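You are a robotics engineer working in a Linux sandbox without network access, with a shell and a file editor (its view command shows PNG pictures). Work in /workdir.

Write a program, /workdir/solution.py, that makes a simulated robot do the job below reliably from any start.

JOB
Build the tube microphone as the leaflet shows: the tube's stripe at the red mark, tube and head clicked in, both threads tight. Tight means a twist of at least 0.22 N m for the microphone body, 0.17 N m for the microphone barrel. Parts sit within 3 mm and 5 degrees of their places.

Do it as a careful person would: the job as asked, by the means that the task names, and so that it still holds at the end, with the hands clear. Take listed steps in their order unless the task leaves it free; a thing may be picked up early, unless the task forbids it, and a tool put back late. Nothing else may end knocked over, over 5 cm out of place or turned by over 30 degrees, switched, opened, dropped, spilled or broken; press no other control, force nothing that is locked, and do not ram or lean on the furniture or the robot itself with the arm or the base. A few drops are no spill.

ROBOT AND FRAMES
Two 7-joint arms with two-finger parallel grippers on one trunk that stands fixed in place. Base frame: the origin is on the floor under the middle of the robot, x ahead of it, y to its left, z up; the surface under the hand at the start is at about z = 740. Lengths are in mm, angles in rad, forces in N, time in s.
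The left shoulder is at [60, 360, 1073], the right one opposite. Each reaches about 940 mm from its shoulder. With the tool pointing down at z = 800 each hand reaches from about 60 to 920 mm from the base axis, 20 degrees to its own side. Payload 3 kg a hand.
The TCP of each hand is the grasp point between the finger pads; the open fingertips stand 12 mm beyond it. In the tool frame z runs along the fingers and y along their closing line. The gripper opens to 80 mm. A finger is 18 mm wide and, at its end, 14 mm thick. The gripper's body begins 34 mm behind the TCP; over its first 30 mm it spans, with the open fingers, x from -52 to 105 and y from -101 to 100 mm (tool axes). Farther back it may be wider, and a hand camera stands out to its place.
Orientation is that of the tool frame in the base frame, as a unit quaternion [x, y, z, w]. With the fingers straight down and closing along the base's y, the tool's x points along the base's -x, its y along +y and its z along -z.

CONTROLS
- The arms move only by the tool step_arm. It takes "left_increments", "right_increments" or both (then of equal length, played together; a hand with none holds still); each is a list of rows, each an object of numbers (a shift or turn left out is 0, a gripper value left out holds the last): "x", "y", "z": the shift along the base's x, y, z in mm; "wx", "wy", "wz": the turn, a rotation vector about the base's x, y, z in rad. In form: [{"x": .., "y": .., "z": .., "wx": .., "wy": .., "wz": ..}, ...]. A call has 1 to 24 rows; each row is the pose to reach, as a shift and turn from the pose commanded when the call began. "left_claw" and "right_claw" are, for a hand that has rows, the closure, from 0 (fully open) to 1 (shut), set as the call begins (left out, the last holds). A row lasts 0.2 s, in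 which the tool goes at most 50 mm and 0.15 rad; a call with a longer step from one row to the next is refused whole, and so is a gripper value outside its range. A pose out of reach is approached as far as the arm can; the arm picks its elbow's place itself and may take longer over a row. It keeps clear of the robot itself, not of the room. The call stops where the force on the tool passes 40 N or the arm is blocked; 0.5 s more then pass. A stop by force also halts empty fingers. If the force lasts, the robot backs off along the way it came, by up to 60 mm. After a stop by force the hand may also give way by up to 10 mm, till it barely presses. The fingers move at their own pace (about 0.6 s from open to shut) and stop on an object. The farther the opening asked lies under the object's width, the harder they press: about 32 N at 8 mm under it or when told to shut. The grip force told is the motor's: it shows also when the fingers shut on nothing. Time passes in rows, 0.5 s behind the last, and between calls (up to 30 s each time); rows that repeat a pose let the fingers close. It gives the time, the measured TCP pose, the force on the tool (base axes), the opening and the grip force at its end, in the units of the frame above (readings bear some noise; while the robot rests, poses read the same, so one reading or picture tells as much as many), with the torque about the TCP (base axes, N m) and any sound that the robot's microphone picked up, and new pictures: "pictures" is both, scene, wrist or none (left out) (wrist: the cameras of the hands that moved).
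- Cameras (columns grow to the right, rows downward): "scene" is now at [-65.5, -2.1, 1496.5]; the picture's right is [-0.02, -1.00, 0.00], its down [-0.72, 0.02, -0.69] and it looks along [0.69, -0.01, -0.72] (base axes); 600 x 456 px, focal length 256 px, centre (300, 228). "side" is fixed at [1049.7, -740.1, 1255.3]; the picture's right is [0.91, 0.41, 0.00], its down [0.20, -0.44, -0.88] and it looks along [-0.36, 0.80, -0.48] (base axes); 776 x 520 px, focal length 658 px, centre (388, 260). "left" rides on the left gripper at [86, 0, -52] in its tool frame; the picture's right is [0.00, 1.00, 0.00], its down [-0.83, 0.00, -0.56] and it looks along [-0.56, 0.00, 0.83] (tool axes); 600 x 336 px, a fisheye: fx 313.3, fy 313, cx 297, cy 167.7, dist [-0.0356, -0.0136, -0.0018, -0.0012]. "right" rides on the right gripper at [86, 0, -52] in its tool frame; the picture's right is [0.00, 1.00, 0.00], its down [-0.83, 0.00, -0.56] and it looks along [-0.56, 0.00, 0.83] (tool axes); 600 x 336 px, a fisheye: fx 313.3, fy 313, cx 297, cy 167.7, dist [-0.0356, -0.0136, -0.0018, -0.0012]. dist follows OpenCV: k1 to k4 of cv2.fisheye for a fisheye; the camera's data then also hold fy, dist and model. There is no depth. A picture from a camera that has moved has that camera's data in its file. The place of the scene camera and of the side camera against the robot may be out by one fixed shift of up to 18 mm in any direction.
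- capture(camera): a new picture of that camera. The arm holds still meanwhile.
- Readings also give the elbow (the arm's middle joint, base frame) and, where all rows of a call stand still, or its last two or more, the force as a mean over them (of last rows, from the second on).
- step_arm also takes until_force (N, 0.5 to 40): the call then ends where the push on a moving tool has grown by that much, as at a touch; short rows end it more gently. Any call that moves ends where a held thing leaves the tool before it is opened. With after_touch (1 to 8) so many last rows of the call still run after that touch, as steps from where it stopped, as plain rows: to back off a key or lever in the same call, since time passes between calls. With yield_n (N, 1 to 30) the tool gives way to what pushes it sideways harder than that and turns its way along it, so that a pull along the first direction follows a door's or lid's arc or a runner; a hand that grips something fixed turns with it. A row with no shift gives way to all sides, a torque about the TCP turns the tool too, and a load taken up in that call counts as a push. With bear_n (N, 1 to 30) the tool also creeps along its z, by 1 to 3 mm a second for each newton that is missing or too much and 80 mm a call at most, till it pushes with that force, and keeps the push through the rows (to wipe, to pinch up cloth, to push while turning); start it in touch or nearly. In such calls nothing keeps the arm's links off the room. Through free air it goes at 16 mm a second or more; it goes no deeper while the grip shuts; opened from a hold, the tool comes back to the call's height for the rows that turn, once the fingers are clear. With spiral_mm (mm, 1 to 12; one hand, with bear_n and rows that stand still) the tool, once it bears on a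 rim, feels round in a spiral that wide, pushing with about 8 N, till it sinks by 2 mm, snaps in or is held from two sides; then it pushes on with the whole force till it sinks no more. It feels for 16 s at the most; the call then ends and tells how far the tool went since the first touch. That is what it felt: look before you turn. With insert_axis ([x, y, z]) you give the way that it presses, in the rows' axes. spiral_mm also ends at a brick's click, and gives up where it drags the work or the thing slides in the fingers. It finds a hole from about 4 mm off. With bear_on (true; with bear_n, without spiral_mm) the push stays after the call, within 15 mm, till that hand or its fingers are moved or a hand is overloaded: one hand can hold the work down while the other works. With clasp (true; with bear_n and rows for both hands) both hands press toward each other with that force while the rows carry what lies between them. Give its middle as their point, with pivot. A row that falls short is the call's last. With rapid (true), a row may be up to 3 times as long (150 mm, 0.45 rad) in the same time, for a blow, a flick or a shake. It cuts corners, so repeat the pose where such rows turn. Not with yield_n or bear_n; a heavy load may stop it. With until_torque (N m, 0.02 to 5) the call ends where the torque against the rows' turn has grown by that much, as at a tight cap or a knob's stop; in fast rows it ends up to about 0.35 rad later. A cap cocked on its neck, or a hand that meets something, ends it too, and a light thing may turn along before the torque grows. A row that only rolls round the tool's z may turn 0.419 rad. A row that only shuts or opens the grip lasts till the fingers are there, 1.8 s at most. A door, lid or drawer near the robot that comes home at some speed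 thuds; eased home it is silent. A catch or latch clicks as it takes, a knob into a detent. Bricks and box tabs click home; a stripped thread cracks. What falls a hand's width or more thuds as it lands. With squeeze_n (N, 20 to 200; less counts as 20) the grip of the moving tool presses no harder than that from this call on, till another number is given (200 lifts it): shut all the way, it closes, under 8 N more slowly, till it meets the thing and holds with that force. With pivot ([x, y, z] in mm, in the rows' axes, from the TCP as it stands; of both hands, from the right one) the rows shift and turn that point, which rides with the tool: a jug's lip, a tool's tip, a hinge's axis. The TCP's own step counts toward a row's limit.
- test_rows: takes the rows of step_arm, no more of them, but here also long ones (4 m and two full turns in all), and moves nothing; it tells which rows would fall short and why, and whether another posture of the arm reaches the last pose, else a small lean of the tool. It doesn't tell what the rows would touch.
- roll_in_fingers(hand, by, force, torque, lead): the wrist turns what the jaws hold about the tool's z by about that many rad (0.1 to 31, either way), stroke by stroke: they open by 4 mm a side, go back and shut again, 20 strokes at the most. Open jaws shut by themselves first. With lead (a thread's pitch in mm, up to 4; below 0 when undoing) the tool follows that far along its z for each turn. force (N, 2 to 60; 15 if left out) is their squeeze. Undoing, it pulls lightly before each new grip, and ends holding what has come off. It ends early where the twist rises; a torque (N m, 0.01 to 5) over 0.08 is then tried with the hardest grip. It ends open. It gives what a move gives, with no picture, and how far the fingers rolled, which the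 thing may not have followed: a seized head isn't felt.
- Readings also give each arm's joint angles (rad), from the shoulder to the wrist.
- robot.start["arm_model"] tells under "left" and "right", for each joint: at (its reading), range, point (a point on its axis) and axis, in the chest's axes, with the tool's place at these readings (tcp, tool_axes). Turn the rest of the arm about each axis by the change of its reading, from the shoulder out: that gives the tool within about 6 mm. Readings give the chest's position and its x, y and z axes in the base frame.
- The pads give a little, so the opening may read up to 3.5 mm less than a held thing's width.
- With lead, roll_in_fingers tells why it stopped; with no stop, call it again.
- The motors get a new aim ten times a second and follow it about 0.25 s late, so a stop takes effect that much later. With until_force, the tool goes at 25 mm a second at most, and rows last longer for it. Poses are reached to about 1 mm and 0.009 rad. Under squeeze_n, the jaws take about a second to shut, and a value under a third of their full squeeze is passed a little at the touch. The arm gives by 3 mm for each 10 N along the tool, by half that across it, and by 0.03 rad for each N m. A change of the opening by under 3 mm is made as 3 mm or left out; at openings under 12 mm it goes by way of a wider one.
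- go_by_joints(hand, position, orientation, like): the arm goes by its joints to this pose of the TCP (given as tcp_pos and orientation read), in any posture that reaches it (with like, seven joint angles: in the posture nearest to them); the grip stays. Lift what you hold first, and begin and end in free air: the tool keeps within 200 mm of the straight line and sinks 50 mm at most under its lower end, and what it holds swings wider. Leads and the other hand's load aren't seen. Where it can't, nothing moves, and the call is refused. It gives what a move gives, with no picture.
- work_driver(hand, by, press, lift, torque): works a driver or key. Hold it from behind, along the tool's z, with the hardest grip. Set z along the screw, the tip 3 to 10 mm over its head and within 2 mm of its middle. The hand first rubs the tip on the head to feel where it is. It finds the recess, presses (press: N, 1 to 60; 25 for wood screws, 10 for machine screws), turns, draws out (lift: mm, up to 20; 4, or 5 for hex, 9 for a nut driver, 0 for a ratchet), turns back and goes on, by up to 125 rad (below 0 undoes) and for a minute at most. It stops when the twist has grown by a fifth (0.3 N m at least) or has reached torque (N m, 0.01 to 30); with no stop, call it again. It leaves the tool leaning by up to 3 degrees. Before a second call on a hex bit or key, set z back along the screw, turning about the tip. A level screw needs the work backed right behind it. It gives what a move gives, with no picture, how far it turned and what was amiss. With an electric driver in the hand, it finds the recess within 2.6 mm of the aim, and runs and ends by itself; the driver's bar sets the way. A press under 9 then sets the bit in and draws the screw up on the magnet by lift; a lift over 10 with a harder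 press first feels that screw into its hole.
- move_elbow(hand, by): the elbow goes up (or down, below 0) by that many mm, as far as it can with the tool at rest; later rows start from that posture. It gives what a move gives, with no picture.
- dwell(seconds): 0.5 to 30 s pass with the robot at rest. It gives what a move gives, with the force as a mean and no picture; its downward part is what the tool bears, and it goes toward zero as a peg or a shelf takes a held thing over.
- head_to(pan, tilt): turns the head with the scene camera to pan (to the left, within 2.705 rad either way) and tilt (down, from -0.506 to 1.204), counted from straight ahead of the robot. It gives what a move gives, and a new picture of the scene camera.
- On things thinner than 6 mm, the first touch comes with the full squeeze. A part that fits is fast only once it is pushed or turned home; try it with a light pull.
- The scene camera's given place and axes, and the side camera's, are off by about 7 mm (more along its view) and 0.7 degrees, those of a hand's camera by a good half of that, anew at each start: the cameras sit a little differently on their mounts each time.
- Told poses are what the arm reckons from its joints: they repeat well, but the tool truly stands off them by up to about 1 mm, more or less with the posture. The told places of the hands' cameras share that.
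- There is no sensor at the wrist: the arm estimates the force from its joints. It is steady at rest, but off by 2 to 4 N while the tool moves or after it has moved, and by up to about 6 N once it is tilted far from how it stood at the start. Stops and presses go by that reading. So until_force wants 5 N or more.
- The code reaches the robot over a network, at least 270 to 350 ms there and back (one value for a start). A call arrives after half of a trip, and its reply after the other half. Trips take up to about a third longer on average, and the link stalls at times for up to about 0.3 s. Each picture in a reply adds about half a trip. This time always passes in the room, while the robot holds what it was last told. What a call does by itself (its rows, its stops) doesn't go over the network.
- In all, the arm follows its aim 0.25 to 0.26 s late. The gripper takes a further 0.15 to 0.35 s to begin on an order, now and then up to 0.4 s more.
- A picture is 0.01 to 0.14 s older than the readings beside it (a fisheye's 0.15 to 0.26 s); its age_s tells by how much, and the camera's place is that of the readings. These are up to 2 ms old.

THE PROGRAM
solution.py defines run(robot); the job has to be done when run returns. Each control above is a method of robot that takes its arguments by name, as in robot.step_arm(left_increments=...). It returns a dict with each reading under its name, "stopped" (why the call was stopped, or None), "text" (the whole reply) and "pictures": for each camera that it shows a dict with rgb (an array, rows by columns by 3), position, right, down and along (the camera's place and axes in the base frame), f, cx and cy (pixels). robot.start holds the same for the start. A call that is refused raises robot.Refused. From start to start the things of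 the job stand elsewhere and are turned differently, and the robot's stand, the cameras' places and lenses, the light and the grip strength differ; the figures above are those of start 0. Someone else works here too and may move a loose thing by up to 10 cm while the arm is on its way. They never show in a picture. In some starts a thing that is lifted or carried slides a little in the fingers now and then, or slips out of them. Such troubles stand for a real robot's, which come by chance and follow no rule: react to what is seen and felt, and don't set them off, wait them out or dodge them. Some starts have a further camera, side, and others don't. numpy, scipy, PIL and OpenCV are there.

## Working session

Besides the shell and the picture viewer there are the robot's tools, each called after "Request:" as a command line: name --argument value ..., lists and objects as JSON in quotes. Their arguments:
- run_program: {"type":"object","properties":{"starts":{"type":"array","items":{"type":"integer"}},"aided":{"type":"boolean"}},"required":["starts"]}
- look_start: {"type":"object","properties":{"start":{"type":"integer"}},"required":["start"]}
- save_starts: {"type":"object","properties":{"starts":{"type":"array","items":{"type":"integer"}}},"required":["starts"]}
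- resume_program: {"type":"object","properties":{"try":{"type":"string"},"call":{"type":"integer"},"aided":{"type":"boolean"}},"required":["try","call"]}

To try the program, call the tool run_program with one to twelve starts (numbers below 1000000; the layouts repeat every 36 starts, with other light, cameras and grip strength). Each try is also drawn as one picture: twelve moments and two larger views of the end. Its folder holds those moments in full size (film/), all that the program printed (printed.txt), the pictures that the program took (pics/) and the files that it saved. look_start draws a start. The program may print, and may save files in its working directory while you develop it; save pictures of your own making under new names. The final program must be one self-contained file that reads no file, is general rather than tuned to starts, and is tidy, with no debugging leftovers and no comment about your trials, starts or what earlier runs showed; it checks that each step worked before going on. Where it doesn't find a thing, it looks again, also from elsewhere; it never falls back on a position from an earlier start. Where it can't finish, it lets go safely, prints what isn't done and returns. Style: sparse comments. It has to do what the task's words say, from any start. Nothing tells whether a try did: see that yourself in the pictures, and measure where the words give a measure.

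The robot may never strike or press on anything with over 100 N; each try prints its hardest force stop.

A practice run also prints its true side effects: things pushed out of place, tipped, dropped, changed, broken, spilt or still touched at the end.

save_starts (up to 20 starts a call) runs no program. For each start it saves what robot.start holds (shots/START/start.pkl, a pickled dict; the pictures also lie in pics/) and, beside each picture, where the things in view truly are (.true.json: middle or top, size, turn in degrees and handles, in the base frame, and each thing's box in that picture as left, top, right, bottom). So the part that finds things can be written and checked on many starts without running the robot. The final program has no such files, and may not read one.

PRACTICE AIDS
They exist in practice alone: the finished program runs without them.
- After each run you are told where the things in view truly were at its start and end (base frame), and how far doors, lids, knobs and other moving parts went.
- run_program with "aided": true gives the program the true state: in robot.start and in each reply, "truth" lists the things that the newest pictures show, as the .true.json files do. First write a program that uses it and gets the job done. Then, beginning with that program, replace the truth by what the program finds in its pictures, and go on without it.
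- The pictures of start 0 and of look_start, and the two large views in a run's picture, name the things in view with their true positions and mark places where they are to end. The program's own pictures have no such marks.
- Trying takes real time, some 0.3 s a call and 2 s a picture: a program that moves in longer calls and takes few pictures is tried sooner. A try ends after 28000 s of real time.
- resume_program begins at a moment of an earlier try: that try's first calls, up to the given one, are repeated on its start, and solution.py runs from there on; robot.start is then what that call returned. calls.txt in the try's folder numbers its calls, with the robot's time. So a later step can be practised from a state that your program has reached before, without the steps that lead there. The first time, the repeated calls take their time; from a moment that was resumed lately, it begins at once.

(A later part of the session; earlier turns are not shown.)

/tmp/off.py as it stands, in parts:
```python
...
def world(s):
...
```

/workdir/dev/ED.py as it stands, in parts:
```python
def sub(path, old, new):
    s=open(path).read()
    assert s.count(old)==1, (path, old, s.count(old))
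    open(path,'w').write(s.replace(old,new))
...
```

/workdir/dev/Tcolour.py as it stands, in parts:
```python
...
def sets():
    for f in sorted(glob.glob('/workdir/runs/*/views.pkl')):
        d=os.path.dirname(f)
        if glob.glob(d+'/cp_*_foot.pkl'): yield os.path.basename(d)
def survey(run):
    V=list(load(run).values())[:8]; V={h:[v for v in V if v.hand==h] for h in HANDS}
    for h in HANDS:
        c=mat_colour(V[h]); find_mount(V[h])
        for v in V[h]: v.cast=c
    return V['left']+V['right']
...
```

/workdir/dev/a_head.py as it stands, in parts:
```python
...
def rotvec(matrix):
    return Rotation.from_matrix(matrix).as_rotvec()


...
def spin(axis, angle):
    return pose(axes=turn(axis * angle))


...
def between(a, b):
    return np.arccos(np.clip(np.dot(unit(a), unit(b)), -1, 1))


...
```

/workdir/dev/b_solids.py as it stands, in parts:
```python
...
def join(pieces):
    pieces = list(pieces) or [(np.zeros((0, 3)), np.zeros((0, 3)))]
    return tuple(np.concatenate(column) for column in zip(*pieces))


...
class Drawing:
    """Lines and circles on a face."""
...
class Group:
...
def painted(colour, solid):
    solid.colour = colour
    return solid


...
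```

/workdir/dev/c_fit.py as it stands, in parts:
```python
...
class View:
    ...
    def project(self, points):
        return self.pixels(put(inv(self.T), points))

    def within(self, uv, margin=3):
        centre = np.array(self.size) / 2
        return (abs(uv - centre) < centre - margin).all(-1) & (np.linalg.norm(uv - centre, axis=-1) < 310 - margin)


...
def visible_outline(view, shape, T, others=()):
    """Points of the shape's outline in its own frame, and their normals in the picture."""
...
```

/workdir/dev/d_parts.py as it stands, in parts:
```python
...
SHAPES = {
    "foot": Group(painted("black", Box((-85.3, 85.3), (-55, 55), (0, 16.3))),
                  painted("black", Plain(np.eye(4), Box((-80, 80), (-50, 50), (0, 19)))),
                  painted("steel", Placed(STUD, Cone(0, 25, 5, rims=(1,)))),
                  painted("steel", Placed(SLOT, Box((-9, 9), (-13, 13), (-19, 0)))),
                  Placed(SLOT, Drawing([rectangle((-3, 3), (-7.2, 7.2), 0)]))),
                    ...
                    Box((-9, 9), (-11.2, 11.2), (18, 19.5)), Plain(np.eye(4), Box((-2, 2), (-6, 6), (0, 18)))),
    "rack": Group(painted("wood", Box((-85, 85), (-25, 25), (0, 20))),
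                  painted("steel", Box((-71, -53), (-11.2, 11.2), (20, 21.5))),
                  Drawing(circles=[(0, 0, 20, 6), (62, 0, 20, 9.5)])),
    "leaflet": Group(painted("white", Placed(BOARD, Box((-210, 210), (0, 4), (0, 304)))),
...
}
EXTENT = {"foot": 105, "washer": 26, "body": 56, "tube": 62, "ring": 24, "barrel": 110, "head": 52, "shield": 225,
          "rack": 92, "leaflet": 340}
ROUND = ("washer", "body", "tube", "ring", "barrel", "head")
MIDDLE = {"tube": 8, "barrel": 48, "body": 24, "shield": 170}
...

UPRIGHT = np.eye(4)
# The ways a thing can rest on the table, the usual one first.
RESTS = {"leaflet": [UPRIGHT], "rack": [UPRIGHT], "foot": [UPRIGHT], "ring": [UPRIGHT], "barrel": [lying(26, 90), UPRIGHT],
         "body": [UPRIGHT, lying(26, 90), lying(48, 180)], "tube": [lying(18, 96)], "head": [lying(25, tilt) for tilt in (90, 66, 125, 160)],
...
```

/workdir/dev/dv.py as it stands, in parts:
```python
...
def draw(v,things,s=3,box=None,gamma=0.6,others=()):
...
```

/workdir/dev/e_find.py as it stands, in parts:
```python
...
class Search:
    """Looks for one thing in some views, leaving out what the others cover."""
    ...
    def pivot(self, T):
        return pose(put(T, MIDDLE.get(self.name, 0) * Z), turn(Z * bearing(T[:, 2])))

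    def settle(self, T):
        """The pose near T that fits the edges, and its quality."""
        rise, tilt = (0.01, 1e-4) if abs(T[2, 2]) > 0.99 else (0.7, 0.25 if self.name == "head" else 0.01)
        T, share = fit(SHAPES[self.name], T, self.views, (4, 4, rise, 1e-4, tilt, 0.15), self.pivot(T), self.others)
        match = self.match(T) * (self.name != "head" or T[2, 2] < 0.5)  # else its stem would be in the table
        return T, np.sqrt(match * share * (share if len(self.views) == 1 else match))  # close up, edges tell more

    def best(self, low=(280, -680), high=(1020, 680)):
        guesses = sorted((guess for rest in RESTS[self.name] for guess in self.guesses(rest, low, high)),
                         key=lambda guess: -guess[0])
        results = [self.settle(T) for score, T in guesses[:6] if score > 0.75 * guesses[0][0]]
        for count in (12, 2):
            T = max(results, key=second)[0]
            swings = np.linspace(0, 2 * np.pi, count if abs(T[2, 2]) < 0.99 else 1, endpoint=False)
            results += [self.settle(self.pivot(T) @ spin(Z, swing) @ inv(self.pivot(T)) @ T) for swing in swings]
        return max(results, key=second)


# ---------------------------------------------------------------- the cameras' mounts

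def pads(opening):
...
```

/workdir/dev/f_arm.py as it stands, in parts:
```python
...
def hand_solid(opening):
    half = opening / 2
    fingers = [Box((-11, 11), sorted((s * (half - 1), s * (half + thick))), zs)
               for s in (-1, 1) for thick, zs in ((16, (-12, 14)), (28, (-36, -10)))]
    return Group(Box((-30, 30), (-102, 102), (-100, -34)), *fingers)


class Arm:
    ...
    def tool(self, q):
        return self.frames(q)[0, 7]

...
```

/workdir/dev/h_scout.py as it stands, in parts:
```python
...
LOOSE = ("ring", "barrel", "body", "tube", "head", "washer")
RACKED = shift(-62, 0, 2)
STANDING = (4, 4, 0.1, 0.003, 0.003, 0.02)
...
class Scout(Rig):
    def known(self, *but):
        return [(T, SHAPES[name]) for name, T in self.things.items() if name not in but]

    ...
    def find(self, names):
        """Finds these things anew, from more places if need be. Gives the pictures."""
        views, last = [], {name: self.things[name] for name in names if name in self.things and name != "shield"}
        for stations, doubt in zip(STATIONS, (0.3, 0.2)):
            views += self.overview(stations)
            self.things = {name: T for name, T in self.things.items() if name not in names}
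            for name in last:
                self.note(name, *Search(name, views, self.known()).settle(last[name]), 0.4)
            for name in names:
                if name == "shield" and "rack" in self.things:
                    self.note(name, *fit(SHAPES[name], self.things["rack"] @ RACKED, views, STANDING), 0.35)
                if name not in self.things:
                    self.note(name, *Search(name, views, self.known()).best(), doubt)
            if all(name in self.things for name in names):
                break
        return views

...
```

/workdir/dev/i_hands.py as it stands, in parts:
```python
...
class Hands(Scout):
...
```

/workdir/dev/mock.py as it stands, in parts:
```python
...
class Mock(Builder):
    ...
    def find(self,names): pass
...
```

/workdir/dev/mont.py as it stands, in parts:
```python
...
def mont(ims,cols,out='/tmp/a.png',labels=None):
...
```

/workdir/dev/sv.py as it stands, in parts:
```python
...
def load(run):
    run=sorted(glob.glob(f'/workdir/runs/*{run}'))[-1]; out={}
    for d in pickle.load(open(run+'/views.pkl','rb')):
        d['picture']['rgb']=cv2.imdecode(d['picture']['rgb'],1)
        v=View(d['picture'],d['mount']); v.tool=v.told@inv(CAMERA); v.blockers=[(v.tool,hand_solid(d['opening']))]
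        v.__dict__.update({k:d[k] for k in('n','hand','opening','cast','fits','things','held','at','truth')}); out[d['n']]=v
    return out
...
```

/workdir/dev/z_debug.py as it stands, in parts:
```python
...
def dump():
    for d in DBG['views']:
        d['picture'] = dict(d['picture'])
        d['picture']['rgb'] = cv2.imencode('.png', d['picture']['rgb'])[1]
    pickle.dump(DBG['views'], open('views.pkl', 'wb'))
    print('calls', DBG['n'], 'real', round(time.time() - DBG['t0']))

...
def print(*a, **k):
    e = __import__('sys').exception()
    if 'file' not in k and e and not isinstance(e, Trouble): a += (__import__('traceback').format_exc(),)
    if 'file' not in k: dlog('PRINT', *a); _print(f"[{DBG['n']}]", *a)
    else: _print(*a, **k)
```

```bash
cd /workdir/dev; cat > Tswing.py <<'E'
exec(open('sv.py').read().split("if __name__")[0])
SW=np.linspace(-1.2,1.2,13)
def scan(name,tool,grip,views):
    out=[]
    for s in SW:
        fr=(3,.2,3,1e-4,1e-4,1e-4) if s==0 else (4,.3,4,1e-4,.08,1e-4)
        T,share=fit(SHAPES[name],tool@spin(Y,s)@grip,views,fr,tool)
        out.append((sum(len(visible_outline(v,SHAPES[name],T)[0]) for v in views),share,rotvec((inv(tool)@T@inv(grip))[:3,:3])[1]))
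    return np.array(out)
res=[]
for run in sys.argv[2:]:
    V=load(run); own=None; done=set()
    for n,v in V.items():
        if not v.held: own=None; continue
        holder=next(iter(v.held)); name,grip=v.held[holder]
        if name in('ring','washer','foot'): continue
        if run.endswith('196') and n>242 or run.endswith('195') and n>218: continue
        kind='end' if grip[2,2]<-0.7 else 'side'; key=(name,holder,kind,v.hand)
        if v.hand==holder: own=v
        if key in done: continue
        done.add(key)
        if v.hand==holder: res.append((run,n,name,kind,'own',scan(name,v.tool,grip,[v])))
        else:
            v.blockers.append((v.at[holder],hand_solid(SIDE_GRIP[name][1] if kind=='side' else END_GRIP[name][1])))
            res.append((run,n,name,kind,'watch',scan(name,v.at[holder],grip,[v])))
pickle.dump(res,open(f'/tmp/swing{sys.argv[1]}.pkl','wb'))
E
export OMP_NUM_THREADS=1 OPENBLAS_NUM_THREADS=1
python3 Tswing.py 0 $(cd ../runs; ls -d 020* 022* ) & python3 Tswing.py 1 $(cd ../runs; ls -d 038* ); wait
python3 - <<'E'
import pickle,numpy as np
res=pickle.load(open('/tmp/swing0.pkl','rb'))+pickle.load(open('/tmp/swing1.pkl','rb'))
from collections import defaultdict
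G=defaultdict(list)
for run,n,name,kind,cam,a in res:
    sz,sh,sw=a.T; m=sz*(1.5*sh-.5)/max(sz[6],np.median(sz),1); far=abs(sw)>.25; k=np.argmax(np.where(far,m,-9))
    G[name,kind,cam].append(f'{run[-3:]}:{sz[6]:.0f},{sh[6]:.2f}/{sh[k]:.2f},{m[k]-m[6]:+.2f}')
for k in sorted(G): print(k,' '.join(G[k]))
E
```

```text
('barrel', 'end', 'own') 108:250,0.80/0.12,-0.77 110:246,0.81/0.13,-0.80 111:248,0.79/0.20,-0.72 113:247,0.86/0.08,-0.88 144:241,0.86/0.14,-0.88 145:239,0.77/0.18,-0.73 147:240,0.82/0.33,-0.73 148:233,0.85/0.18,-0.86 150:240,0.77/0.19,-0.72 151:251,0.81/0.07,-0.81 152:250,0.82/0.10,-0.81 192:222,0.77/0.21,-0.71 199:246,0.83/0.17,-0.81 201:228,0.75/0.17,-0.69 202:246,0.79/0.16,-0.75 206:247,0.65/0.14,-0.56 209:230,0.83/0.17,-0.80 215:254,0.64/0.11,-0.53
('barrel', 'end', 'watch') 108:464,0.73/0.32,-0.61 110:468,0.55/0.25,-0.43 111:476,0.77/0.42,-0.55 113:474,0.63/0.34,-0.43 144:465,0.68/0.23,-0.61 145:471,0.52/0.36,-0.26 147:475,0.46/0.33,-0.19 148:457,0.67/0.22,-0.58 150:472,0.60/0.21,-0.49 151:443,0.67/0.28,-0.54 152:447,0.62/0.34,-0.42 192:459,0.43/0.31,-0.17 199:471,0.67/0.34,-0.50 201:451,0.71/0.40,-0.48 202:458,0.59/0.37,-0.33 206:442,0.43/0.44,-0.00 209:474,0.60/0.32,-0.41 215:454,0.60/0.33,-0.40
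('barrel', 'side', 'own') 108:379,0.60/0.43,-0.26 110:340,0.38/0.61,+0.44 111:281,0.65/0.41,-0.25 113:304,0.56/0.43,-0.27 144:336,0.38/0.53,+0.25 145:324,0.62/0.48,-0.19 147:305,0.63/0.43,-0.19 148:422,0.61/0.46,-0.35 150:324,0.61/0.46,-0.33 151:452,0.66/0.47,-0.42 152:429,0.56/0.47,-0.13 192:329,0.62/0.62,-0.10 199:483,0.62/0.12,-0.56 201:446,0.67/0.44,-0.34 202:361,0.57/0.55,-0.01 206:434,0.71/0.15,-0.74 209:337,0.69/0.55,-0.15 215:384,0.56/0.53,-0.05
('barrel', 'side', 'watch') 108:268,0.29/0.17,-0.04 110:263,0.56/0.26,-0.39 111:271,0.28/0.13,-0.04 113:268,0.60/0.32,-0.42 144:263,0.52/0.31,-0.32 145:259,0.67/0.20,-0.59 147:276,0.60/0.34,-0.40 148:260,0.37/0.28,-0.11 150:274,0.44/0.15,-0.27 151:258,0.48/0.14,-0.36 152:264,0.56/0.15,-0.47 192:251,0.48/0.28,-0.30 199:260,0.62/0.32,-0.45 201:259,0.34/0.18,-0.12 202:254,0.37/0.30,-0.10 206:254,0.38/0.22,-0.24 209:272,0.65/0.20,-0.56 215:275,0.64/0.12,-0.59
('body', 'end', 'own') 108:270,0.91/0.41,-0.79 110:243,0.97/0.54,-0.78 111:253,0.87/0.29,-0.85 113:234,0.95/0.39,-0.87 144:249,0.89/0.41,-0.76 145:253,0.90/0.30,-0.88 147:270,0.91/0.38,-0.82 148:272,0.93/0.46,-0.80 150:253,0.88/0.34,-0.81 151:239,0.92/0.39,-0.83 152:243,0.93/0.33,-0.90 192:228,0.88/0.44,-0.73 195:365,0.72/0.35,-0.57 195:270,0.87/0.38,-0.76 196:246,0.94/0.36,-0.88 199:245,0.89/0.36,-0.81 201:254,0.89/0.39,-0.76 202:248,0.94/0.41,-0.83 204:231,0.93/0.47,-0.77 206:238,0.89/0.39,-0.78 209:239,0.93/0.41,-0.72 215:248,0.93/0.33,-0.90
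('head', 'end', 'own') 108:199,0.75/0.75,-0.30 110:204,0.86/0.73,-0.46 111:210,0.78/0.66,-0.41 113:213,0.82/0.71,-0.43 144:205,0.78/0.65,-0.41 145:221,0.81/0.66,-0.45 147:209,0.83/0.70,-0.43 148:224,0.78/0.59,-0.42 150:218,0.56/0.61,-0.10 151:201,0.83/0.76,-0.44 152:227,0.77/0.68,-0.34 192:199,0.59/0.59,-0.21 192:212,0.79/0.74,-0.33 199:210,0.70/0.70,-0.26 201:229,0.78/0.66,-0.34 202:224,0.80/0.65,-0.43 206:211,0.69/0.56,-0.35 209:221,0.77/0.71,-0.35 215:218,0.70/0.66,-0.28
('head', 'end', 'watch') 108:176,0.78/0.49,-0.44 110:176,0.68/0.38,-0.45 111:185,0.90/0.48,-0.64 113:176,0.68/0.48,-0.30 144:175,0.73/0.45,-0.42 145:177,0.62/0.46,-0.25 147:186,0.73/0.41,-0.47 148:165,0.76/0.46,-0.44 150:186,0.60/0.41,-0.29 151:174,0.77/0.38,-0.58 152:182,0.80/0.51,-0.45 192:175,0.61/0.43,-0.26 192:177,0.64/0.43,-0.33 199:175,0.78/0.55,-0.36 201:177,0.73/0.45,-0.42 202:180,0.82/0.41,-0.63 206:169,0.70/0.49,-0.33 209:186,0.78/0.51,-0.48 215:177,0.79/0.45,-0.50
('head', 'side', 'own') 108:100,0.91/0.50,-0.55 108:66,0.82/0.49,-0.15 110:66,0.74/0.50,-0.18 111:63,0.44/0.50,+0.27 113:107,0.66/0.71,+0.08 113:66,0.76/0.51,-0.35 144:103,0.80/0.63,-0.22 144:67,0.60/0.39,-0.17 145:65,0.66/0.55,+0.14 147:67,0.85/0.56,-0.36 148:67,0.69/0.46,-0.09 150:56,0.68/0.43,-0.08 151:98,0.83/0.63,+0.00 151:248,0.84/0.44,-0.62 152:67,0.78/0.53,-0.28 192:204,0.41/0.41,-0.02 192:62,0.82/0.50,-0.29 199:66,0.67/0.50,-0.07 201:65,0.65/0.43,-0.18 202:119,0.39/0.58,+0.27 202:65,0.78/0.46,-0.43 206:106,0.59/0.48,-0.11 206:104,0.69/0.54,-0.33 209:68,0.90/0.63,-0.19 215:65,0.71/0.59,+0.06
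('head', 'side', 'watch') 108:163,0.46/0.54,+0.13 110:159,0.65/0.60,-0.07 111:163,0.40/0.40,+0.01 113:170,0.62/0.59,-0.03 144:159,0.73/0.63,-0.13 145:169,0.74/0.59,-0.22 147:170,0.46/0.59,+0.11 148:160,0.47/0.44,-0.02 150:171,0.67/0.49,-0.25 151:165,0.61/0.55,-0.08 152:163,0.71/0.66,-0.07 192:163,0.64/0.60,-0.06 192:157,0.67/0.50,-0.25 199:174,0.78/0.63,-0.23 201:160,0.75/0.56,-0.28 202:161,0.68/0.49,-0.28 206:167,0.72/0.57,-0.23 209:164,0.54/0.48,-0.15 215:172,0.66/0.67,+0.02
('shield', 'end', 'own') 108:196,0.86/0.78,-0.42 110:200,0.79/0.81,-0.34 111:195,0.83/0.65,-0.51 113:203,0.69/0.75,-0.23 144:216,0.68/0.60,-0.26 145:182,0.83/0.70,-0.47 147:177,0.76/0.56,-0.48 148:189,0.80/0.68,-0.45 150:191,0.77/0.67,-0.41 151:183,0.77/0.69,-0.37 152:206,0.80/0.69,-0.40 192:181,0.73/0.71,-0.30 199:208,0.81/0.67,-0.39 201:187,0.69/0.58,-0.35 202:244,0.67/0.49,-0.27 206:211,0.78/0.55,-0.46 209:181,0.77/0.67,-0.42 215:257,0.81/0.54,-0.40
('shield', 'end', 'watch') 150:0,0.00/0.00,+0.00 151:0,0.00/0.00,+0.00
('shield', 'side', 'own') 151:205,0.69/0.39,-0.38
('tube', 'end', 'own') 108:107,0.57/0.88,+0.09 110:109,0.66/0.88,-0.07 111:108,0.56/0.95,+0.14 113:115,0.78/0.74,-0.33 144:103,0.67/0.88,-0.03 145:111,0.50/0.78,+0.20 147:100,0.72/0.93,-0.08 148:110,0.49/0.86,+0.47 150:119,0.55/0.43,-0.23 151:98,0.62/0.86,-0.03 152:106,0.62/0.93,+0.04 192:104,0.70/0.59,-0.25 199:107,0.74/0.75,-0.27 201:101,0.75/0.89,-0.15 202:101,0.75/0.51,-0.09 204:110,0.74/0.62,-0.32 206:106,0.71/0.41,-0.44 209:105,0.70/0.89,-0.09 215:117,0.44/0.51,+0.32
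('tube', 'end', 'watch') 108:148,0.74/0.37,-0.55 110:144,0.67/0.43,-0.36 111:154,0.51/0.34,-0.26 113:157,0.55/0.45,-0.15 144:145,0.57/0.40,-0.24 145:147,0.68/0.44,-0.39 147:156,0.77/0.55,-0.47 148:136,0.32/0.54,+0.33 150:0,0.00/0.00,+0.00 151:155,0.66/0.39,-0.41 152:153,0.71/0.43,-0.41 192:143,0.64/0.45,-0.29 199:148,0.62/0.47,-0.21 201:143,0.69/0.40,-0.44 202:150,0.76/0.42,-0.50 204:167,0.68/0.44,-0.37 206:142,0.75/0.38,-0.57 209:152,0.66/0.44,-0.34 215:149,0.60/0.42,-0.27
('tube', 'side', 'own') 108:93,0.62/0.63,-0.00 110:113,0.68/0.69,+0.05 111:105,0.36/0.76,+0.43 113:88,0.51/0.68,+0.41 144:91,0.57/0.65,+0.24 145:130,0.60/0.58,-0.06 147:86,0.66/0.63,+0.17 148:183,0.36/0.69,+0.41 150:78,0.62/0.54,+0.08 151:85,0.56/0.77,+0.24 152:87,0.66/0.72,+0.04 192:101,0.82/0.65,-0.28 195:0,0.00/0.57,+5.00 196:78,0.46/0.63,+0.47 199:94,0.59/0.66,+0.32 201:126,0.55/0.62,+0.12 201:129,0.68/0.74,+0.03 202:120,0.65/0.70,+0.03 202:93,0.73/0.67,-0.07 204:74,0.73/0.54,-0.18 206:149,0.46/0.69,+0.36 209:85,0.55/0.54,+0.13 215:102,0.65/0.61,+0.07
('tube', 'side', 'watch') 108:63,0.44/0.63,+0.30 110:64,0.73/0.60,-0.15 111:63,0.41/0.78,+0.35 113:67,0.60/0.93,+0.22 144:64,0.64/0.58,-0.04 145:66,0.67/0.91,+0.19 147:64,0.42/0.81,+0.38 148:63,0.43/0.77,+0.31 150:66,0.35/0.66,+0.37 151:62,0.58/0.77,+0.08 152:63,0.49/0.64,+0.27 192:64,0.64/0.98,+0.17 199:64,0.75/0.98,+0.05 201:62,0.32/0.52,+0.35 202:64,0.41/0.60,+0.34 204:66,0.68/0.96,+0.10 206:62,0.79/0.94,+0.00 209:64,0.84/0.85,-0.05 215:66,0.70/0.91,+0.04
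```

```bash
cd /workdir/runs; for r in 038_start196 038_start195 038_start212 038_start204; do echo == $r; awk '/CHECKPOINT washer/{exit} {print}' $r/log.txt | grep "foot_course\|sight_work\|PRINT\|step_arm.*w [12][0-9]\.[0-9] [23][0-9]\|step_arm.*w [0-9]\.[0-9] [23]\|step_arm.*w 10\.[0-9] [23]" | sed -E 's/ +/ /g; s/ M \[[^]]*\]//' | cut -c1-190 | head -48; done
```

```text
== 038_start196
[30] foot_course [ 789.42 -120.57 740. ] hd 15 tilt 0 -> [(0, 10, '[ 743.61 -207.38 740. ] hd -71 tilt 0'), (2, 7, '[702.16 -88.39 740. ] hd -71 tilt 0')]
[36] sight_work [ 788.35 -120.14 739.59] hd 15 tilt 0 TRUE foot [789.0, -120.0, 762.0] yaw 15.0 tilt 0 z [740.0, 785.0]
[39] sight_work [ 787.71 -120.32 739.66] hd 15 tilt 0 TRUE foot [789.0, -120.0, 762.0] yaw 15.0 tilt 0 z [740.0, 785.0]
[44] t129 step_arm right [0. 0. 0. 0. 0. 0.] {'right_claw': 0.82} -> [ 839. -106.7 774.9] F [ 1.9 1.5 -0.3] w 26.1 37.2 
[45] t130 step_arm right [ 0. 0. 3. 0. -0. 0.] {} -> [ 839. -106.7 774.9] F [ 4.6 1.9 -4. ] w 26.1 36.9 
[46] t132 step_arm right [ 3.54 -18.32 0. -0. -0. -0.15] {} -> [ 842.1 -125.4 774.4] F [ 4.1 7.5 -8.1] w 26.1 37.0 
[47] t133 step_arm right [ 0.76 -18.64 0. -0. -0. -0.15] {} -> [ 843. -144.8 774.2] F [ 3.1 2.3 -1.3] w 26.1 36.6 
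[48] t134 step_arm right [ -2.04 -18.55 0. -0. -0. -0.15] {} -> [ 841.2 -162.2 774.7] F [ 2.8 1.3 -2.6] w 26.1 37.1 
[49] t136 step_arm right [ -4.78 -18.03 0. -0. -0. -0.15] {} -> [ 837.2 -180. 774.8] F [ 0.6 2.8 -2.9] w 26.1 37.6 
[50] t137 step_arm right [ -7.43 -17.12 0. -0. -0. -0.15] {} -> [ 829.9 -198.1 775. ] F [ 3.6 0.8 -3.5] w 26.1 37.0 
[51] t138 step_arm right [ -9.9 -15.81 0. -0. -0. -0.15] {} -> [ 819.6 -213.1 775.1] F [ 4.4 1.5 -3.8] w 26.1 37.5 
[52] t140 step_arm right [-12.15 -14.16 0. -0. -0. -0.15] {} -> [ 807.3 -227.9 775.3] F [ 2.5 1.9 -3.5] w 26.1 36.7 
[53] t141 step_arm right [-14.13 -12.18 0. -0. -0. -0.15] {} -> [ 793.6 -240.7 775.2] F [ 3.9 -0.8 -3.8] w 26.1 37.1 
[54] t142 step_arm right [-15.79 -9.93 0. -0. -0. -0.15] {} -> [ 777.3 -250.5 775.1] F [ 3.3 -1. -3.3] w 26.1 37.4 
[55] t144 step_arm right [-17.1 -7.46 0. -0. -0. -0.15] {} -> [ 760.2 -257.6 775.1] F [ 4.1 -2.1 -2.3] w 26.1 36.7 
[58] sight_work [ 742.76 -208.02 739.74] hd -70 tilt 0 TRUE foot [743.0, -209.0, 762.0] yaw -70.0 tilt 0 z [740.0, 785.0]
[61] sight_work [ 742.82 -208.92 739.62] hd -70 tilt 0 TRUE foot [743.0, -209.0, 762.0] yaw -70.0 tilt 0 z [740.0, 785.0]
[64] sight_work [ 743.4 -208.21 740.1 ] hd -70 tilt 0 TRUE foot [743.0, -209.0, 762.0] yaw -70.0 tilt 0 z [740.0, 785.0]
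[69] t166 step_arm right [0. 0. 0. 0. 0. 0.] {'right_claw': 0.93} -> [ 760.8 -258.3 774.3] F [-0.8 0.3 0.8] w 18.0 37.3 
[70] t167 step_arm right [0. 0. 3. 0. 0. 0.] {} -> [ 760.8 -258.3 774.3] F [ 2.2 0.9 -5.3] w 18.0 37.1 
[71] t168 step_arm right [-6.07 16.95 0. 0. 0. 0. ] {} -> [ 755.4 -248. 774.5] F [ 4. -12.3 -5. ] w 18.0 36.9 
[74] sight_work [ 738.26 -197.59 739.73] hd -71 tilt 0 TRUE foot [738.0, -199.0, 762.0] yaw -71.0 tilt 0 z [740.0, 785.0]
[74] foot_course [ 738.26 -197.59 739.73] hd -71 tilt 0 -> [(1, 6, '[ 782.49 -153.25 739.73] hd -19 tilt 0'), (1, 12, '[722.02 -58.03 739.73] hd 84 tilt 0')]
[77] sight_work [ 737.45 -198.24 739.73] hd -71 tilt 0 TRUE foot [738.0, -199.0, 762.0] yaw -71.0 tilt 0 z [740.0, 785.0]
[80] sight_work [ 737.89 -198.64 740.19] hd -71 tilt 0 TRUE foot [738.0, -199.0, 762.0] yaw -71.0 tilt 0 z [740.0, 785.0]
[85] t210 step_arm right [0. 0. 0. 0. 0. 0.] {'right_claw': 0.82} -> [ 755.2 -248.5 773.6] F [ 1.9 0. -0.4] w 26.1 37.1 
[86] t211 step_arm right [0. 0. 3. 0. 0. 0.] {} -> [ 755.2 -248.5 773.6] F [ 4.4 0.6 -6.1] w 26.1 36.7 
[87] t212 step_arm right [17.1 7.46 -0. 0. 0. 0.15] {} -> [ 772. -244.2 772.5] F [ 3.6 -1.8 -4.7] w 26.1 37.0 
[88] t214 step_arm right [15.79 9.93 -0. 0. 0. 0.15] {} -> [ 787.7 -233.8 772.9] F [ 5.4 -2.6 -3.6] w 26.1 37.2 
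[89] t215 step_arm right [14.13 12.18 -0. 0. 0. 0.15] {} -> [ 796. -227. 773.6] F [-4.5 -1.5 -0.9] w 26.1 37.2 stopped in row 2 (right hand): the force on the tool passed its limit at 40 N (
[91] PRINT Trouble with the foot: stopped in row 2 (right hand): the force on the tool passed its limit at 40 N (the readings are from after the stop); the commanded pose is now the measured
[122] foot_course [ 761.6 -187.11 737.08] hd -49 tilt 0 -> []
== 038_start195
[30] foot_course [837.84 240.97 740. ] hd -99 tilt 0 -> [(5, 11, '[707.01 168.44 740. ] hd -23 tilt 0'), (5, 6, '[703.18 82.57 740. ] hd 18 tilt 0')]
[36] sight_work [834.99 237.36 739.53] hd -99 tilt 0 TRUE foot [836.0, 240.0, 762.0] yaw -99.0 tilt 0 z [740.0, 785.0]
[39] sight_work [835.37 236.96 739.74] hd -99 tilt 0 TRUE foot [836.0, 240.0, 762.0] yaw -99.0 tilt 0 z [740.0, 785.0]
[59] sight_work [703.16 173.05 739.68] hd -13 tilt 0 TRUE foot [703.0, 175.0, 762.0] yaw -13.0 tilt 0 z [740.0, 785.0]
[61] sight_work [703.35 172.97 739.75] hd -13 tilt 0 TRUE foot [703.0, 175.0, 762.0] yaw -13.0 tilt 0 z [740.0, 785.0]
[64] sight_work [703.71 172.9 740.09] hd -13 tilt 0 TRUE foot [703.0, 175.0, 762.0] yaw -13.0 tilt 0 z [740.0, 785.0]
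[73] sight_work [703.23 172.91 739.76] hd -13 tilt 0 TRUE foot [703.0, 175.0, 762.0] yaw -13.0 tilt 0 z [740.0, 785.0]
[73] foot_course [703.23 172.91 739.76] hd -13 tilt 0 -> []
== 038_start212
[50] foot_course [821.6 116.58 740. ] hd -20 tilt 0 -> [(1, 7, '[808.56 187.57 740. ] hd 40 tilt 0'), (2, 9, '[685.35 82.39 740. ] hd 40 tilt 0')]
[57] sight_work [820.88 116.11 739.96] hd -20 tilt 0 TRUE foot [822.0, 116.0, 762.0] yaw -20.0 tilt 0 z [740.0, 785.0]
[60] sight_work [820.82 115.89 739.97] hd -20 tilt 0 TRUE foot [822.0, 116.0, 762.0] yaw -20.0 tilt 0 z [740.0, 785.0]
[65] t180 step_arm left [0. 0. 0. 0. 0. 0.] {'left_claw': 0.82} -> [871.2 98.7 776.4] F [-1.2 -0.3 3.3] w 26.0 35.9 
[66] t181 step_arm left [ 0. 0. 3. 0. -0. -0.] {} -> [871.1 98.6 776.5] F [-1.2 -0.4 -1.7] w 26.0 35.5 
[67] t182 step_arm left [ 4.93 18. 0. -0. 0. 0.15] {} -> [876.5 115.8 776.4] F [ 2.4 -3.1 -6.2] w 26.0 35.8 
[68] t184 step_arm left [ 2.18 18.53 -0. -0. 0. 0.15] {} -> [879.1 135.5 776.5] F [ 4.9 -3.4 -4. ] w 26.0 36.2 
[69] t185 step_arm left [-0.61 18.65 -0. -0. 0. 0.15] {} -> [878.3 153.7 776.5] F [ 4.1 -4.2 -3.6] w 26.0 36.3 
[70] t186 step_arm left [-3.39 18.35 -0. -0. 0. 0.15] {} -> [875. 171.9 776.6] F [ 3.2 -3.7 -1.9] w 26.0 35.6 
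[71] t187 step_arm left [-6.09 17.63 -0. -0. 0. 0.15] {} -> [869.5 190.3 776.8] F [ 3.5 -2. -2.7] w 26.0 35.9 
[72] t189 step_arm left [-8.66 16.53 -0. -0. 0. 0.15] {} -> [860.5 207. 777.2] F [ 4.2 -3.3 -4.2] w 26.0 35.9 
[73] t190 step_arm left [-11.03 15.05 -0. -0. 0. 0.15] {} -> [849.6 220.5 776.9] F [ 5.3 -3.8 -5.2] w 26.0 35.9 
[76] sight_work [809.11 186.6 739.93] hd 40 tilt 0 TRUE foot [810.0, 188.0, 762.0] yaw 40.0 tilt 0 z [740.0, 785.0]
[76] foot_course [809.11 186.6 739.93] hd 40 tilt 0 -> [(2, 2, '[781.59 163.39 739.93] hd 40 tilt 0')]
[79] sight_work [809.32 186.07 740.17] hd 40 tilt 0 TRUE foot [810.0, 188.0, 762.0] yaw 40.0 tilt 0 z [740.0, 785.0]
[82] sight_work [809.05 186.49 740.21] hd 40 tilt 0 TRUE foot [810.0, 188.0, 762.0] yaw 40.0 tilt 0 z [740.0, 785.0]
[87] t215 step_arm left [0. 0. 0. 0. 0. 0.] {'left_claw': 0.93} -> [850. 220.8 775.9] F [ 0.7 -2.3 1. ] w 17.9 35.8 
[88] t216 step_arm left [ 0. 0. 3. 0. 0. -0.] {} -> [850. 220.8 775.9] F [-0.7 -1.8 -3.6] w 17.9 35.8 
[89] t217 step_arm left [-13.8 -11.55 0. 0. 0. 0. ] {} -> [838.4 213.9 776.5] F [ 4.3 8. -1.5] w 18.0 36.3 
[90] t218 step_arm left [-13.8 -11.55 0. 0. 0. 0. ] {} -> [824.8 203.1 776.9] F [9.7 7. 0.9] w 17.9 35.8 
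[93] sight_work [784.35 168.42 739.92] hd 40 tilt 0 TRUE foot [785.0, 170.0, 762.0] yaw 40.0 tilt 0 z [740.0, 785.0]
[93] foot_course [784.35 168.42 739.92] hd 40 tilt 0 -> []
== 038_start204
[25] foot_course [ 792.87 -189.04 740. ] hd 20 tilt 0 -> [(1, 9, '[ 716.36 -141.66 740. ] hd 97 tilt 0'), (3, 3, '[709.86 -88.06 740. ] hd 97 tilt 0')]
[29] sight_work [ 791.42 -190.62 739.53] hd 19 tilt 0 TRUE foot [792.0, -191.0, 762.0] yaw 19.0 tilt 0 z [740.0, 785.0]
[32] sight_work [ 791.33 -190.29 740.93] hd 19 tilt 0 TRUE foot [792.0, -191.0, 762.0] yaw 19.0 tilt 0 z [740.0, 785.0]
[37] t100 step_arm right [0. 0. 0. 0. 0. 0.] {'right_claw': 0.82} -> [ 841.6 -173.2 776. ] F [ 0.4 -0.7 0.1] w 25.8 33.7 
[38] t101 step_arm right [ 0. 0. 3. 0. 0. -0.] {} -> [ 841.6 -173.2 776. ] F [ 2.1 0.2 -5.1] w 25.8 32.8 
[39] t102 step_arm right [-7.48 17.09 0. -0. -0. 0.15] {} -> [ 834.3 -156.4 775. ] F [ 1.8 -0.7 -9.5] w 25.8 33.1 
[40] t103 step_arm right [-9.95 15.78 0. -0. -0. 0.15] {} -> [ 824.2 -139.1 775.4] F [ 3.2 1.5 -10.7] w 25.8 33.0 
[41] t104 step_arm right [-12.19 14.12 0. -0. -0. 0.15] {} -> [ 812.3 -124.8 775.5] F [ 3.2 3. -10.3] w 25.8 32.7 
[42] t106 step_arm right [-14.17 12.14 -0. -0. -0. 0.15] {} -> [ 798.1 -113.5 775.8] F [ 0.6 1.5 -8.8] w 25.8 33.0 
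[43] t107 step_arm right [-15.82 9.89 -0. -0. -0. 0.15] {} -> [ 782.3 -102.7 775.8] F [ 5.2 3.9 -10.6] w 25.8 33.2 
[44] t108 step_arm right [-17.12 7.41 -0. -0. -0. 0.15] {} -> [764.6 -95.7 776. ] F [ 3.9 3.6 -9.5] w 25.8 32.9 
[45] t110 step_arm right [-18.04 4.77 -0. -0. -0. 0.15] {} -> [747.3 -91.1 776. ] F [ 2.6 4.5 -10.1] w 25.8 32.9 
[46] t111 step_arm right [-18.55 2.02 -0. -0. -0. 0.15] {} -> [728.5 -88.6 776.3] F [ 2.8 4.1 -10.9] w 25.8 33.2 
[49] sight_work [ 726.5 -139.51 739.86] hd 88 tilt 0 TRUE foot [727.0, -140.0, 762.0] yaw 88.0 tilt 0 z [740.0, 785.0]
[52] sight_work [ 725.73 -140.23 739.68] hd 88 tilt 0 TRUE foot [727.0, -140.0, 762.0] yaw 88.0 tilt 0 z [740.0, 785.0]
[55] sight_work [ 725.44 -140.27 740.02] hd 88 tilt 0 TRUE foot [727.0, -140.0, 762.0] yaw 88.0 tilt 0 z [740.0, 785.0]
[60] t132 step_arm right [0. 0. 0. 0. 0. 0.] {'right_claw': 0.93} -> [727.1 -88.5 774.5] F [ 0.5 -0.1 -0.3] w 17.9 32.9 
[61] t133 step_arm right [0. 0. 3. 0. 0. 0.] {} -> [727.1 -88.5 774.5] F [ 2.3 0.6 -6.5] w 17.9 33.1 
[62] t134 step_arm right [ 0.61 17.99 -0. 0. 0. 0. ] {} -> [727.9 -76.8 773.4] F [ 1.5 -9.1 -4.7] w 17.9 32.9 
[63] t136 step_arm right [ 0.61 17.99 -0. 0. 0. 0. ] {} -> [729.3 -58.9 772.3] F [ 2.8 -5.6 -5.9] w 17.9 33.5 
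[64] t137 step_arm right [ 0.61 17.99 -0. 0. 0. 0. ] {} -> [729. -39. 771.2] F [ 0.1 -5.2 -5.4] w 17.9 33.1 
[67] sight_work [726.76 -90.41 739.82] hd 88 tilt 0 TRUE foot [728.0, -91.0, 762.0] yaw 88.0 tilt 0 z [740.0, 785.0]
[67] foot_course [726.76 -90.41 739.82] hd 88 tilt 0 -> []
```

```bash
cd /workdir/dev; cat > Tr.py <<'E'
exec(open('/workdir/dev/Tcolour.py').read().split("\nif __name__=='__main__':\n  for run")[0])
ims=[]
for run in ('038_start212','038_start200','038_start195'):
    s=int(run.split('start')[1]); W=world(s%36); V=survey(run)
    V=sorted([v for v in V if v.within(v.project(W.things['rack'][:3,3]),40)],key=lambda v:gap(v.T,W.things['rack']))[:2]
    for v in V: ims.append(draw(v,[(W.things['rack'],SHAPES['rack'])],3,170))
mont(ims,3)
E
python3 Tr.py
```

```text
(no output)
```

View /tmp/a.png

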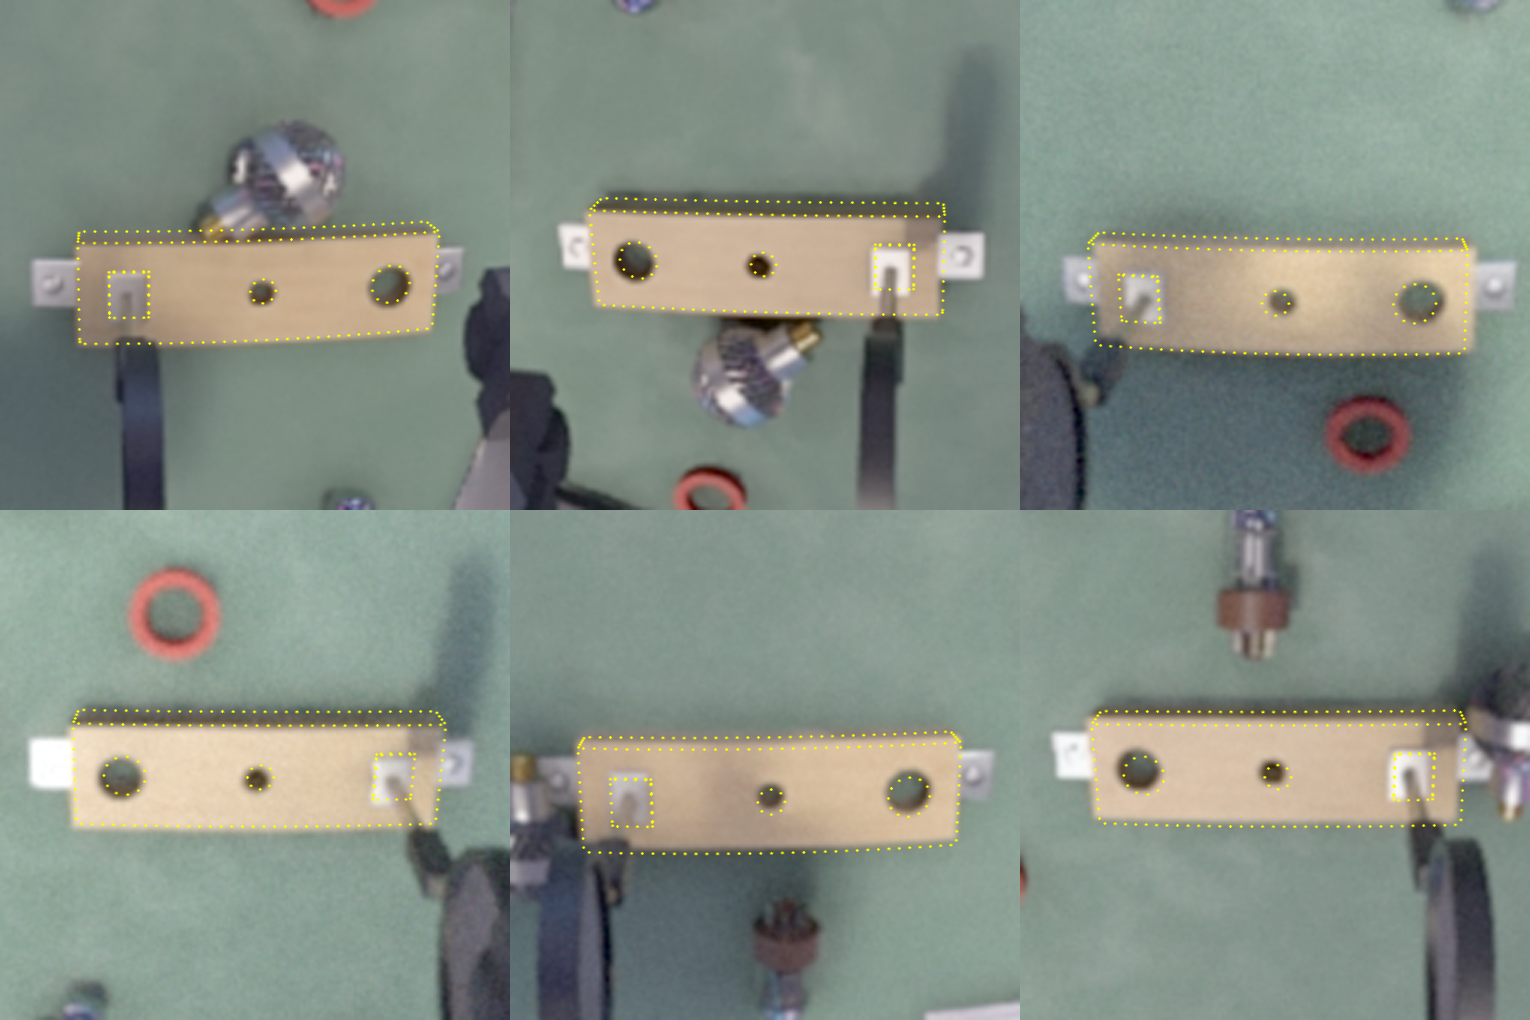

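```bash
cd /workdir/dev; mkdir -p old3; cp [a-z]_*.py mock.py old3/; cat ED.py; cat Tfind.py; python3 - <<'E'
from ED import *
sub('d_parts.py','''    "rack": Group(painted("wood", Box((-85, 85), (-25, 25), (0, 20))),
                  painted("steel", Box((-71, -53), (-11.2, 11.2), (20, 21.5))),
                  Drawing(circles=[(0, 0, 20, 6), (62, 0, 20, 9.5)])),''','''    "rack": Group(painted("wood", Box((-85, 85), (-25, 25), (0, 20))), Box((-106, 106), (-11, 11), (0, 2)),
                  Drawing(circles=[(0, 0, 20, 6)])),''')
sub('d_parts.py','"rack": 92','"rack": 108')
sub('d_parts.py','''EXTENT = {''','''FITTINGS = Group(*SHAPES["foot"].solids[2:])
EXTENT = {''')
sub('e_find.py','''            results += [self.settle(self.pivot(T) @ spin(Z, swing) @ inv(self.pivot(T)) @ T) for swing in swings]
        return max(results, key=second)
''','''            results += [self.settle(self.pivot(T) @ spin(Z, swing) @ inv(self.pivot(T)) @ T) for swing in swings]
        T, quality = max(results, key=second)
        if self.name == "foot":  # only the edges of its small fittings tell one end from the other
            T = max(T @ ENDS, key=lambda T: fit(FITTINGS, T, self.views, (1, 1, 0.01, 1e-4, 1e-4, 0.01), others=self.others)[1])
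        return T, quality
''')
sub('d_parts.py','''UPRIGHT = np.eye(4)
''','''UPRIGHT = np.eye(4)
ENDS = np.array([UPRIGHT, spin(Z, np.pi)])
''')
sub('h_scout.py','''                if name == "shield" and "rack" in self.things:
                    self.note(name, *fit(SHAPES[name], self.things["rack"] @ RACKED, views, STANDING), 0.35)
                if name not in self.things:
                    self.note(name, *Search(name, views, self.known()).best(), doubt)
''','''                if name == "shield" and "rack" in self.things:
                    racked = [fit(SHAPES[name], T, views, STANDING) for T in self.things["rack"] @ ENDS @ RACKED]
                    self.note(name, *max(racked, key=second), doubt + 0.05)
                if name not in self.things:
                    self.note(name, *Search(name, views, self.known()).best(), doubt + 0.1 * (name == "shield"))
''')
E
cat > Tsurvey.py <<'E'
exec(open('/workdir/dev/Tcolour.py').read().split("\nif __name__=='__main__':\n  for run")[0])
runs=[r for r in sets() if r[:3] in sys.argv[2:]]
for run in runs[int(sys.argv[1])::2]:
    s=int(run.split('start')[1]); W=world(s%36); V=survey(run); J=Hands(W.robot); out=[]; Q={}
    calls=[V,[]]; J.overview=lambda st:calls.pop(0)
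    note=J.note
    def nt(name,T,q,d): Q.setdefault(name,[]).append(q); return note(name,T,q,d)
    J.note=nt
    J.find(("leaflet","rack","shield","foot",*LOOSE))
    for n in("leaflet","rack","shield","foot",*LOOSE):
        if n not in J.things: out.append(f'!!no {n} {np.round(Q[n],2)}'); continue
        if n not in W.things: continue
        A,B=J.things[n],W.things[n]; m=MIDDLE.get(n,0)*Z; d=np.linalg.norm(put(A,m)-put(B,m))
        a=np.degrees(between(A[:3,0],B[:3,0]) if n in('foot','leaflet','rack') else between(A[:3,2],B[:3,2]))
        if n=='rack': a=min(a,180-a)
        out.append(f"{'!!' if d>9 or a>12 else ''}{n[:3]} {Q[n][-1]:.2f}"+(f' {d:.0f}/{a:.0f}' if d>5 or a>5 else ''))
    print(s,' | '.join(out),flush=True)
E
export OMP_NUM_THREADS=1 OPENBLAS_NUM_THREADS=1; time (python3 Tsurvey.py 0 020 022 038 & python3 Tsurvey.py 1 020 022 038; wait)
```

```text
def sub(path, old, new):
    s=open(path).read()
    assert s.count(old)==1, (path, old, s.count(old))
    open(path,'w').write(s.replace(old,new))
def span(path, a, b, new):
    s=open(path).read(); i=s.index(a); j=s.index(b,i) if b else len(s)
    open(path,'w').write(s[:i]+new+s[j:])
exec(open('/workdir/dev/sv.py').read().split("if __name__")[0])
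class R: Refused=Exception
class S(Scout):
    def overview(self,st):
        self.k+=1
        return list(self.V) if self.k==1 else []
    def note(self,name,T,q,d):
        if self.k==1: self.log.append(f'{name[:4]} {q:.2f}')
        return super().note(name,T,q,d)
for s in map(int,sys.argv[1:]):
    r=R(); r.start=start(s%36); j=S(r); j.k=0; j.log=[]
    if s>100: V=[v for v in load(f'020_start{s}').values()][:8]; V={h:[v for v in V if v.hand==h] for h in HANDS}
    else: V=survey_views(s)
    for h in HANDS:
        c=mat_colour(V[h]); find_mount(V[h])
        for v in V[h]: v.cast=c
    j.V=V['left']+V['right']
    j.find(("leaflet", "rack", "shield", "foot", *LOOSE))
    ab=[fit(SHAPES['shield'],j.things['rack']@shift(x,0,2),j.V,STANDING)[1] for x in (0,62)]
    print(s,len(j.V),' '.join(j.log),'absent',np.round(ab,2),flush=True)
108 lea 0.31 | rac 0.48 | shi 0.64 | foo 0.57 | rin 0.44 | bar 0.55 | bod 0.48 | !!tub 0.40 14/66 | !!hea 0.41 12/58 | was 0.65
109 lea 0.37 | rac 0.58 | shi 0.68 | foo 0.62 | rin 0.54 | bar 0.60 | bod 0.51 | tub 0.46 3/10 | hea 0.53 | was 0.73
111 lea 0.34 | rac 0.55 | shi 0.60 | foo 0.60 | rin 0.51 | bar 0.58 | bod 0.47 | !!tub 0.45 11/58 | hea 0.47 | was 0.64
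110 lea 0.38 | rac 0.49 | shi 0.48 | foo 0.55 | rin 0.53 | bar 0.61 | bod 0.46 | tub 0.50 2/5 | hea 0.51 | was 0.65
113 rac 0.60 | shi 0.62 | foo 0.62 | rin 0.55 | bar 0.56 | bod 0.51 | tub 0.43 | hea 0.48 | was 0.57
112 lea 0.36 | rac 0.54 | shi 0.60 | foo 0.58 | rin 0.47 | bar 0.57 | bod 0.49 | tub 0.44 2/9 | hea 0.51 | was 0.61
145 lea 0.39 | rac 0.58 | shi 0.56 | foo 0.59 | rin 0.52 | bar 0.57 | bod 0.46 | tub 0.47 3/8 | hea 0.48 | was 0.66
144 lea 0.31 | rac 0.56 | shi 0.72 | foo 0.67 | rin 0.61 | bar 0.61 | bod 0.49 | !!tub 0.47 14/65 | !!hea 0.47 12/59 | was 0.73
147 lea 0.38 | rac 0.60 | shi 0.67 | foo 0.65 | rin 0.57 | bar 0.58 | bod 0.53 | !!tub 0.52 13/59 | hea 0.48 | was 0.77
148 lea 0.37 | rac 0.55 | shi 0.63 | foo 0.57 | rin 0.49 | bar 0.58 | bod 0.51 | tub 0.44 3/8 | hea 0.51 | was 0.66
150 lea 0.34 | rac 0.53 | shi 0.56 | foo 0.54 | rin 0.47 | bar 0.58 | bod 0.36 | !!tub 0.38 19/91 | hea 0.45 | was 0.49
151 lea 0.35 | rac 0.47 | shi 0.55 | foo 0.60 | rin 0.48 | bar 0.56 | bod 0.52 | !!tub 0.49 14/62 | hea 0.51 2/6 | was 0.65
152 lea 0.31 | rac 0.51 | shi 0.59 | foo 0.58 | rin 0.53 | bar 0.55 | bod 0.47 | !!tub 0.47 6/16 | hea 0.51 | was 0.60
153 lea 0.33 | rac 0.63 | shi 0.72 | foo 0.63 | rin 0.62 | bar 0.60 | bod 0.51 | !!tub 0.49 5/19 | hea 0.55 | was 0.73
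192 lea 0.33 | rac 0.41 | shi 0.45 | foo 0.65 | rin 0.40 | bar 0.55 | bod 0.53 | !!tub 0.47 25/126 | hea 0.38 | was 0.61
195 lea 0.38 | rac 0.42 | shi 0.45 | foo 0.58 | rin 0.48 | bar 0.59 | bod 0.47 | !!tub 0.45 9/36 | hea 0.37 3/8 | was 0.67
199 lea 0.40 | rac 0.60 | shi 0.73 | foo 0.61 | rin 0.54 | bar 0.62 | bod 0.52 | tub 0.47 | hea 0.58 | was 0.71
196 lea 0.37 | rac 0.56 | shi 0.58 | foo 0.61 | rin 0.52 | bar 0.61 | bod 0.56 | !!tub 0.46 11/127 | hea 0.45 | was 0.69
200 lea 0.33 | rac 0.46 | shi 0.55 | foo 0.48 | rin 0.47 | bar 0.58 | bod 0.44 | !!tub 0.46 17/78 | hea 0.47 | was 0.62
201 lea 0.38 | rac 0.49 | shi 0.62 | foo 0.56 | rin 0.51 | bar 0.46 | bod 0.42 | !!tub 0.38 9/23 | hea 0.51 | was 0.63
202 lea 0.36 | rac 0.58 | shi 0.66 | foo 0.56 | rin 0.51 | bar 0.60 | bod 0.50 | !!tub 0.52 18/81 | hea 0.47 2/11 | was 0.70
204 lea 0.48 | rac 0.48 | shi 0.50 | foo 0.58 | rin 0.57 | bar 0.54 | bod 0.41 | !!tub 0.41 11/42 | hea 0.52 | was 0.54
Still running in the background as job /tmp/bash_jobs.1000/571ef6426df0 (pid 10291).
```

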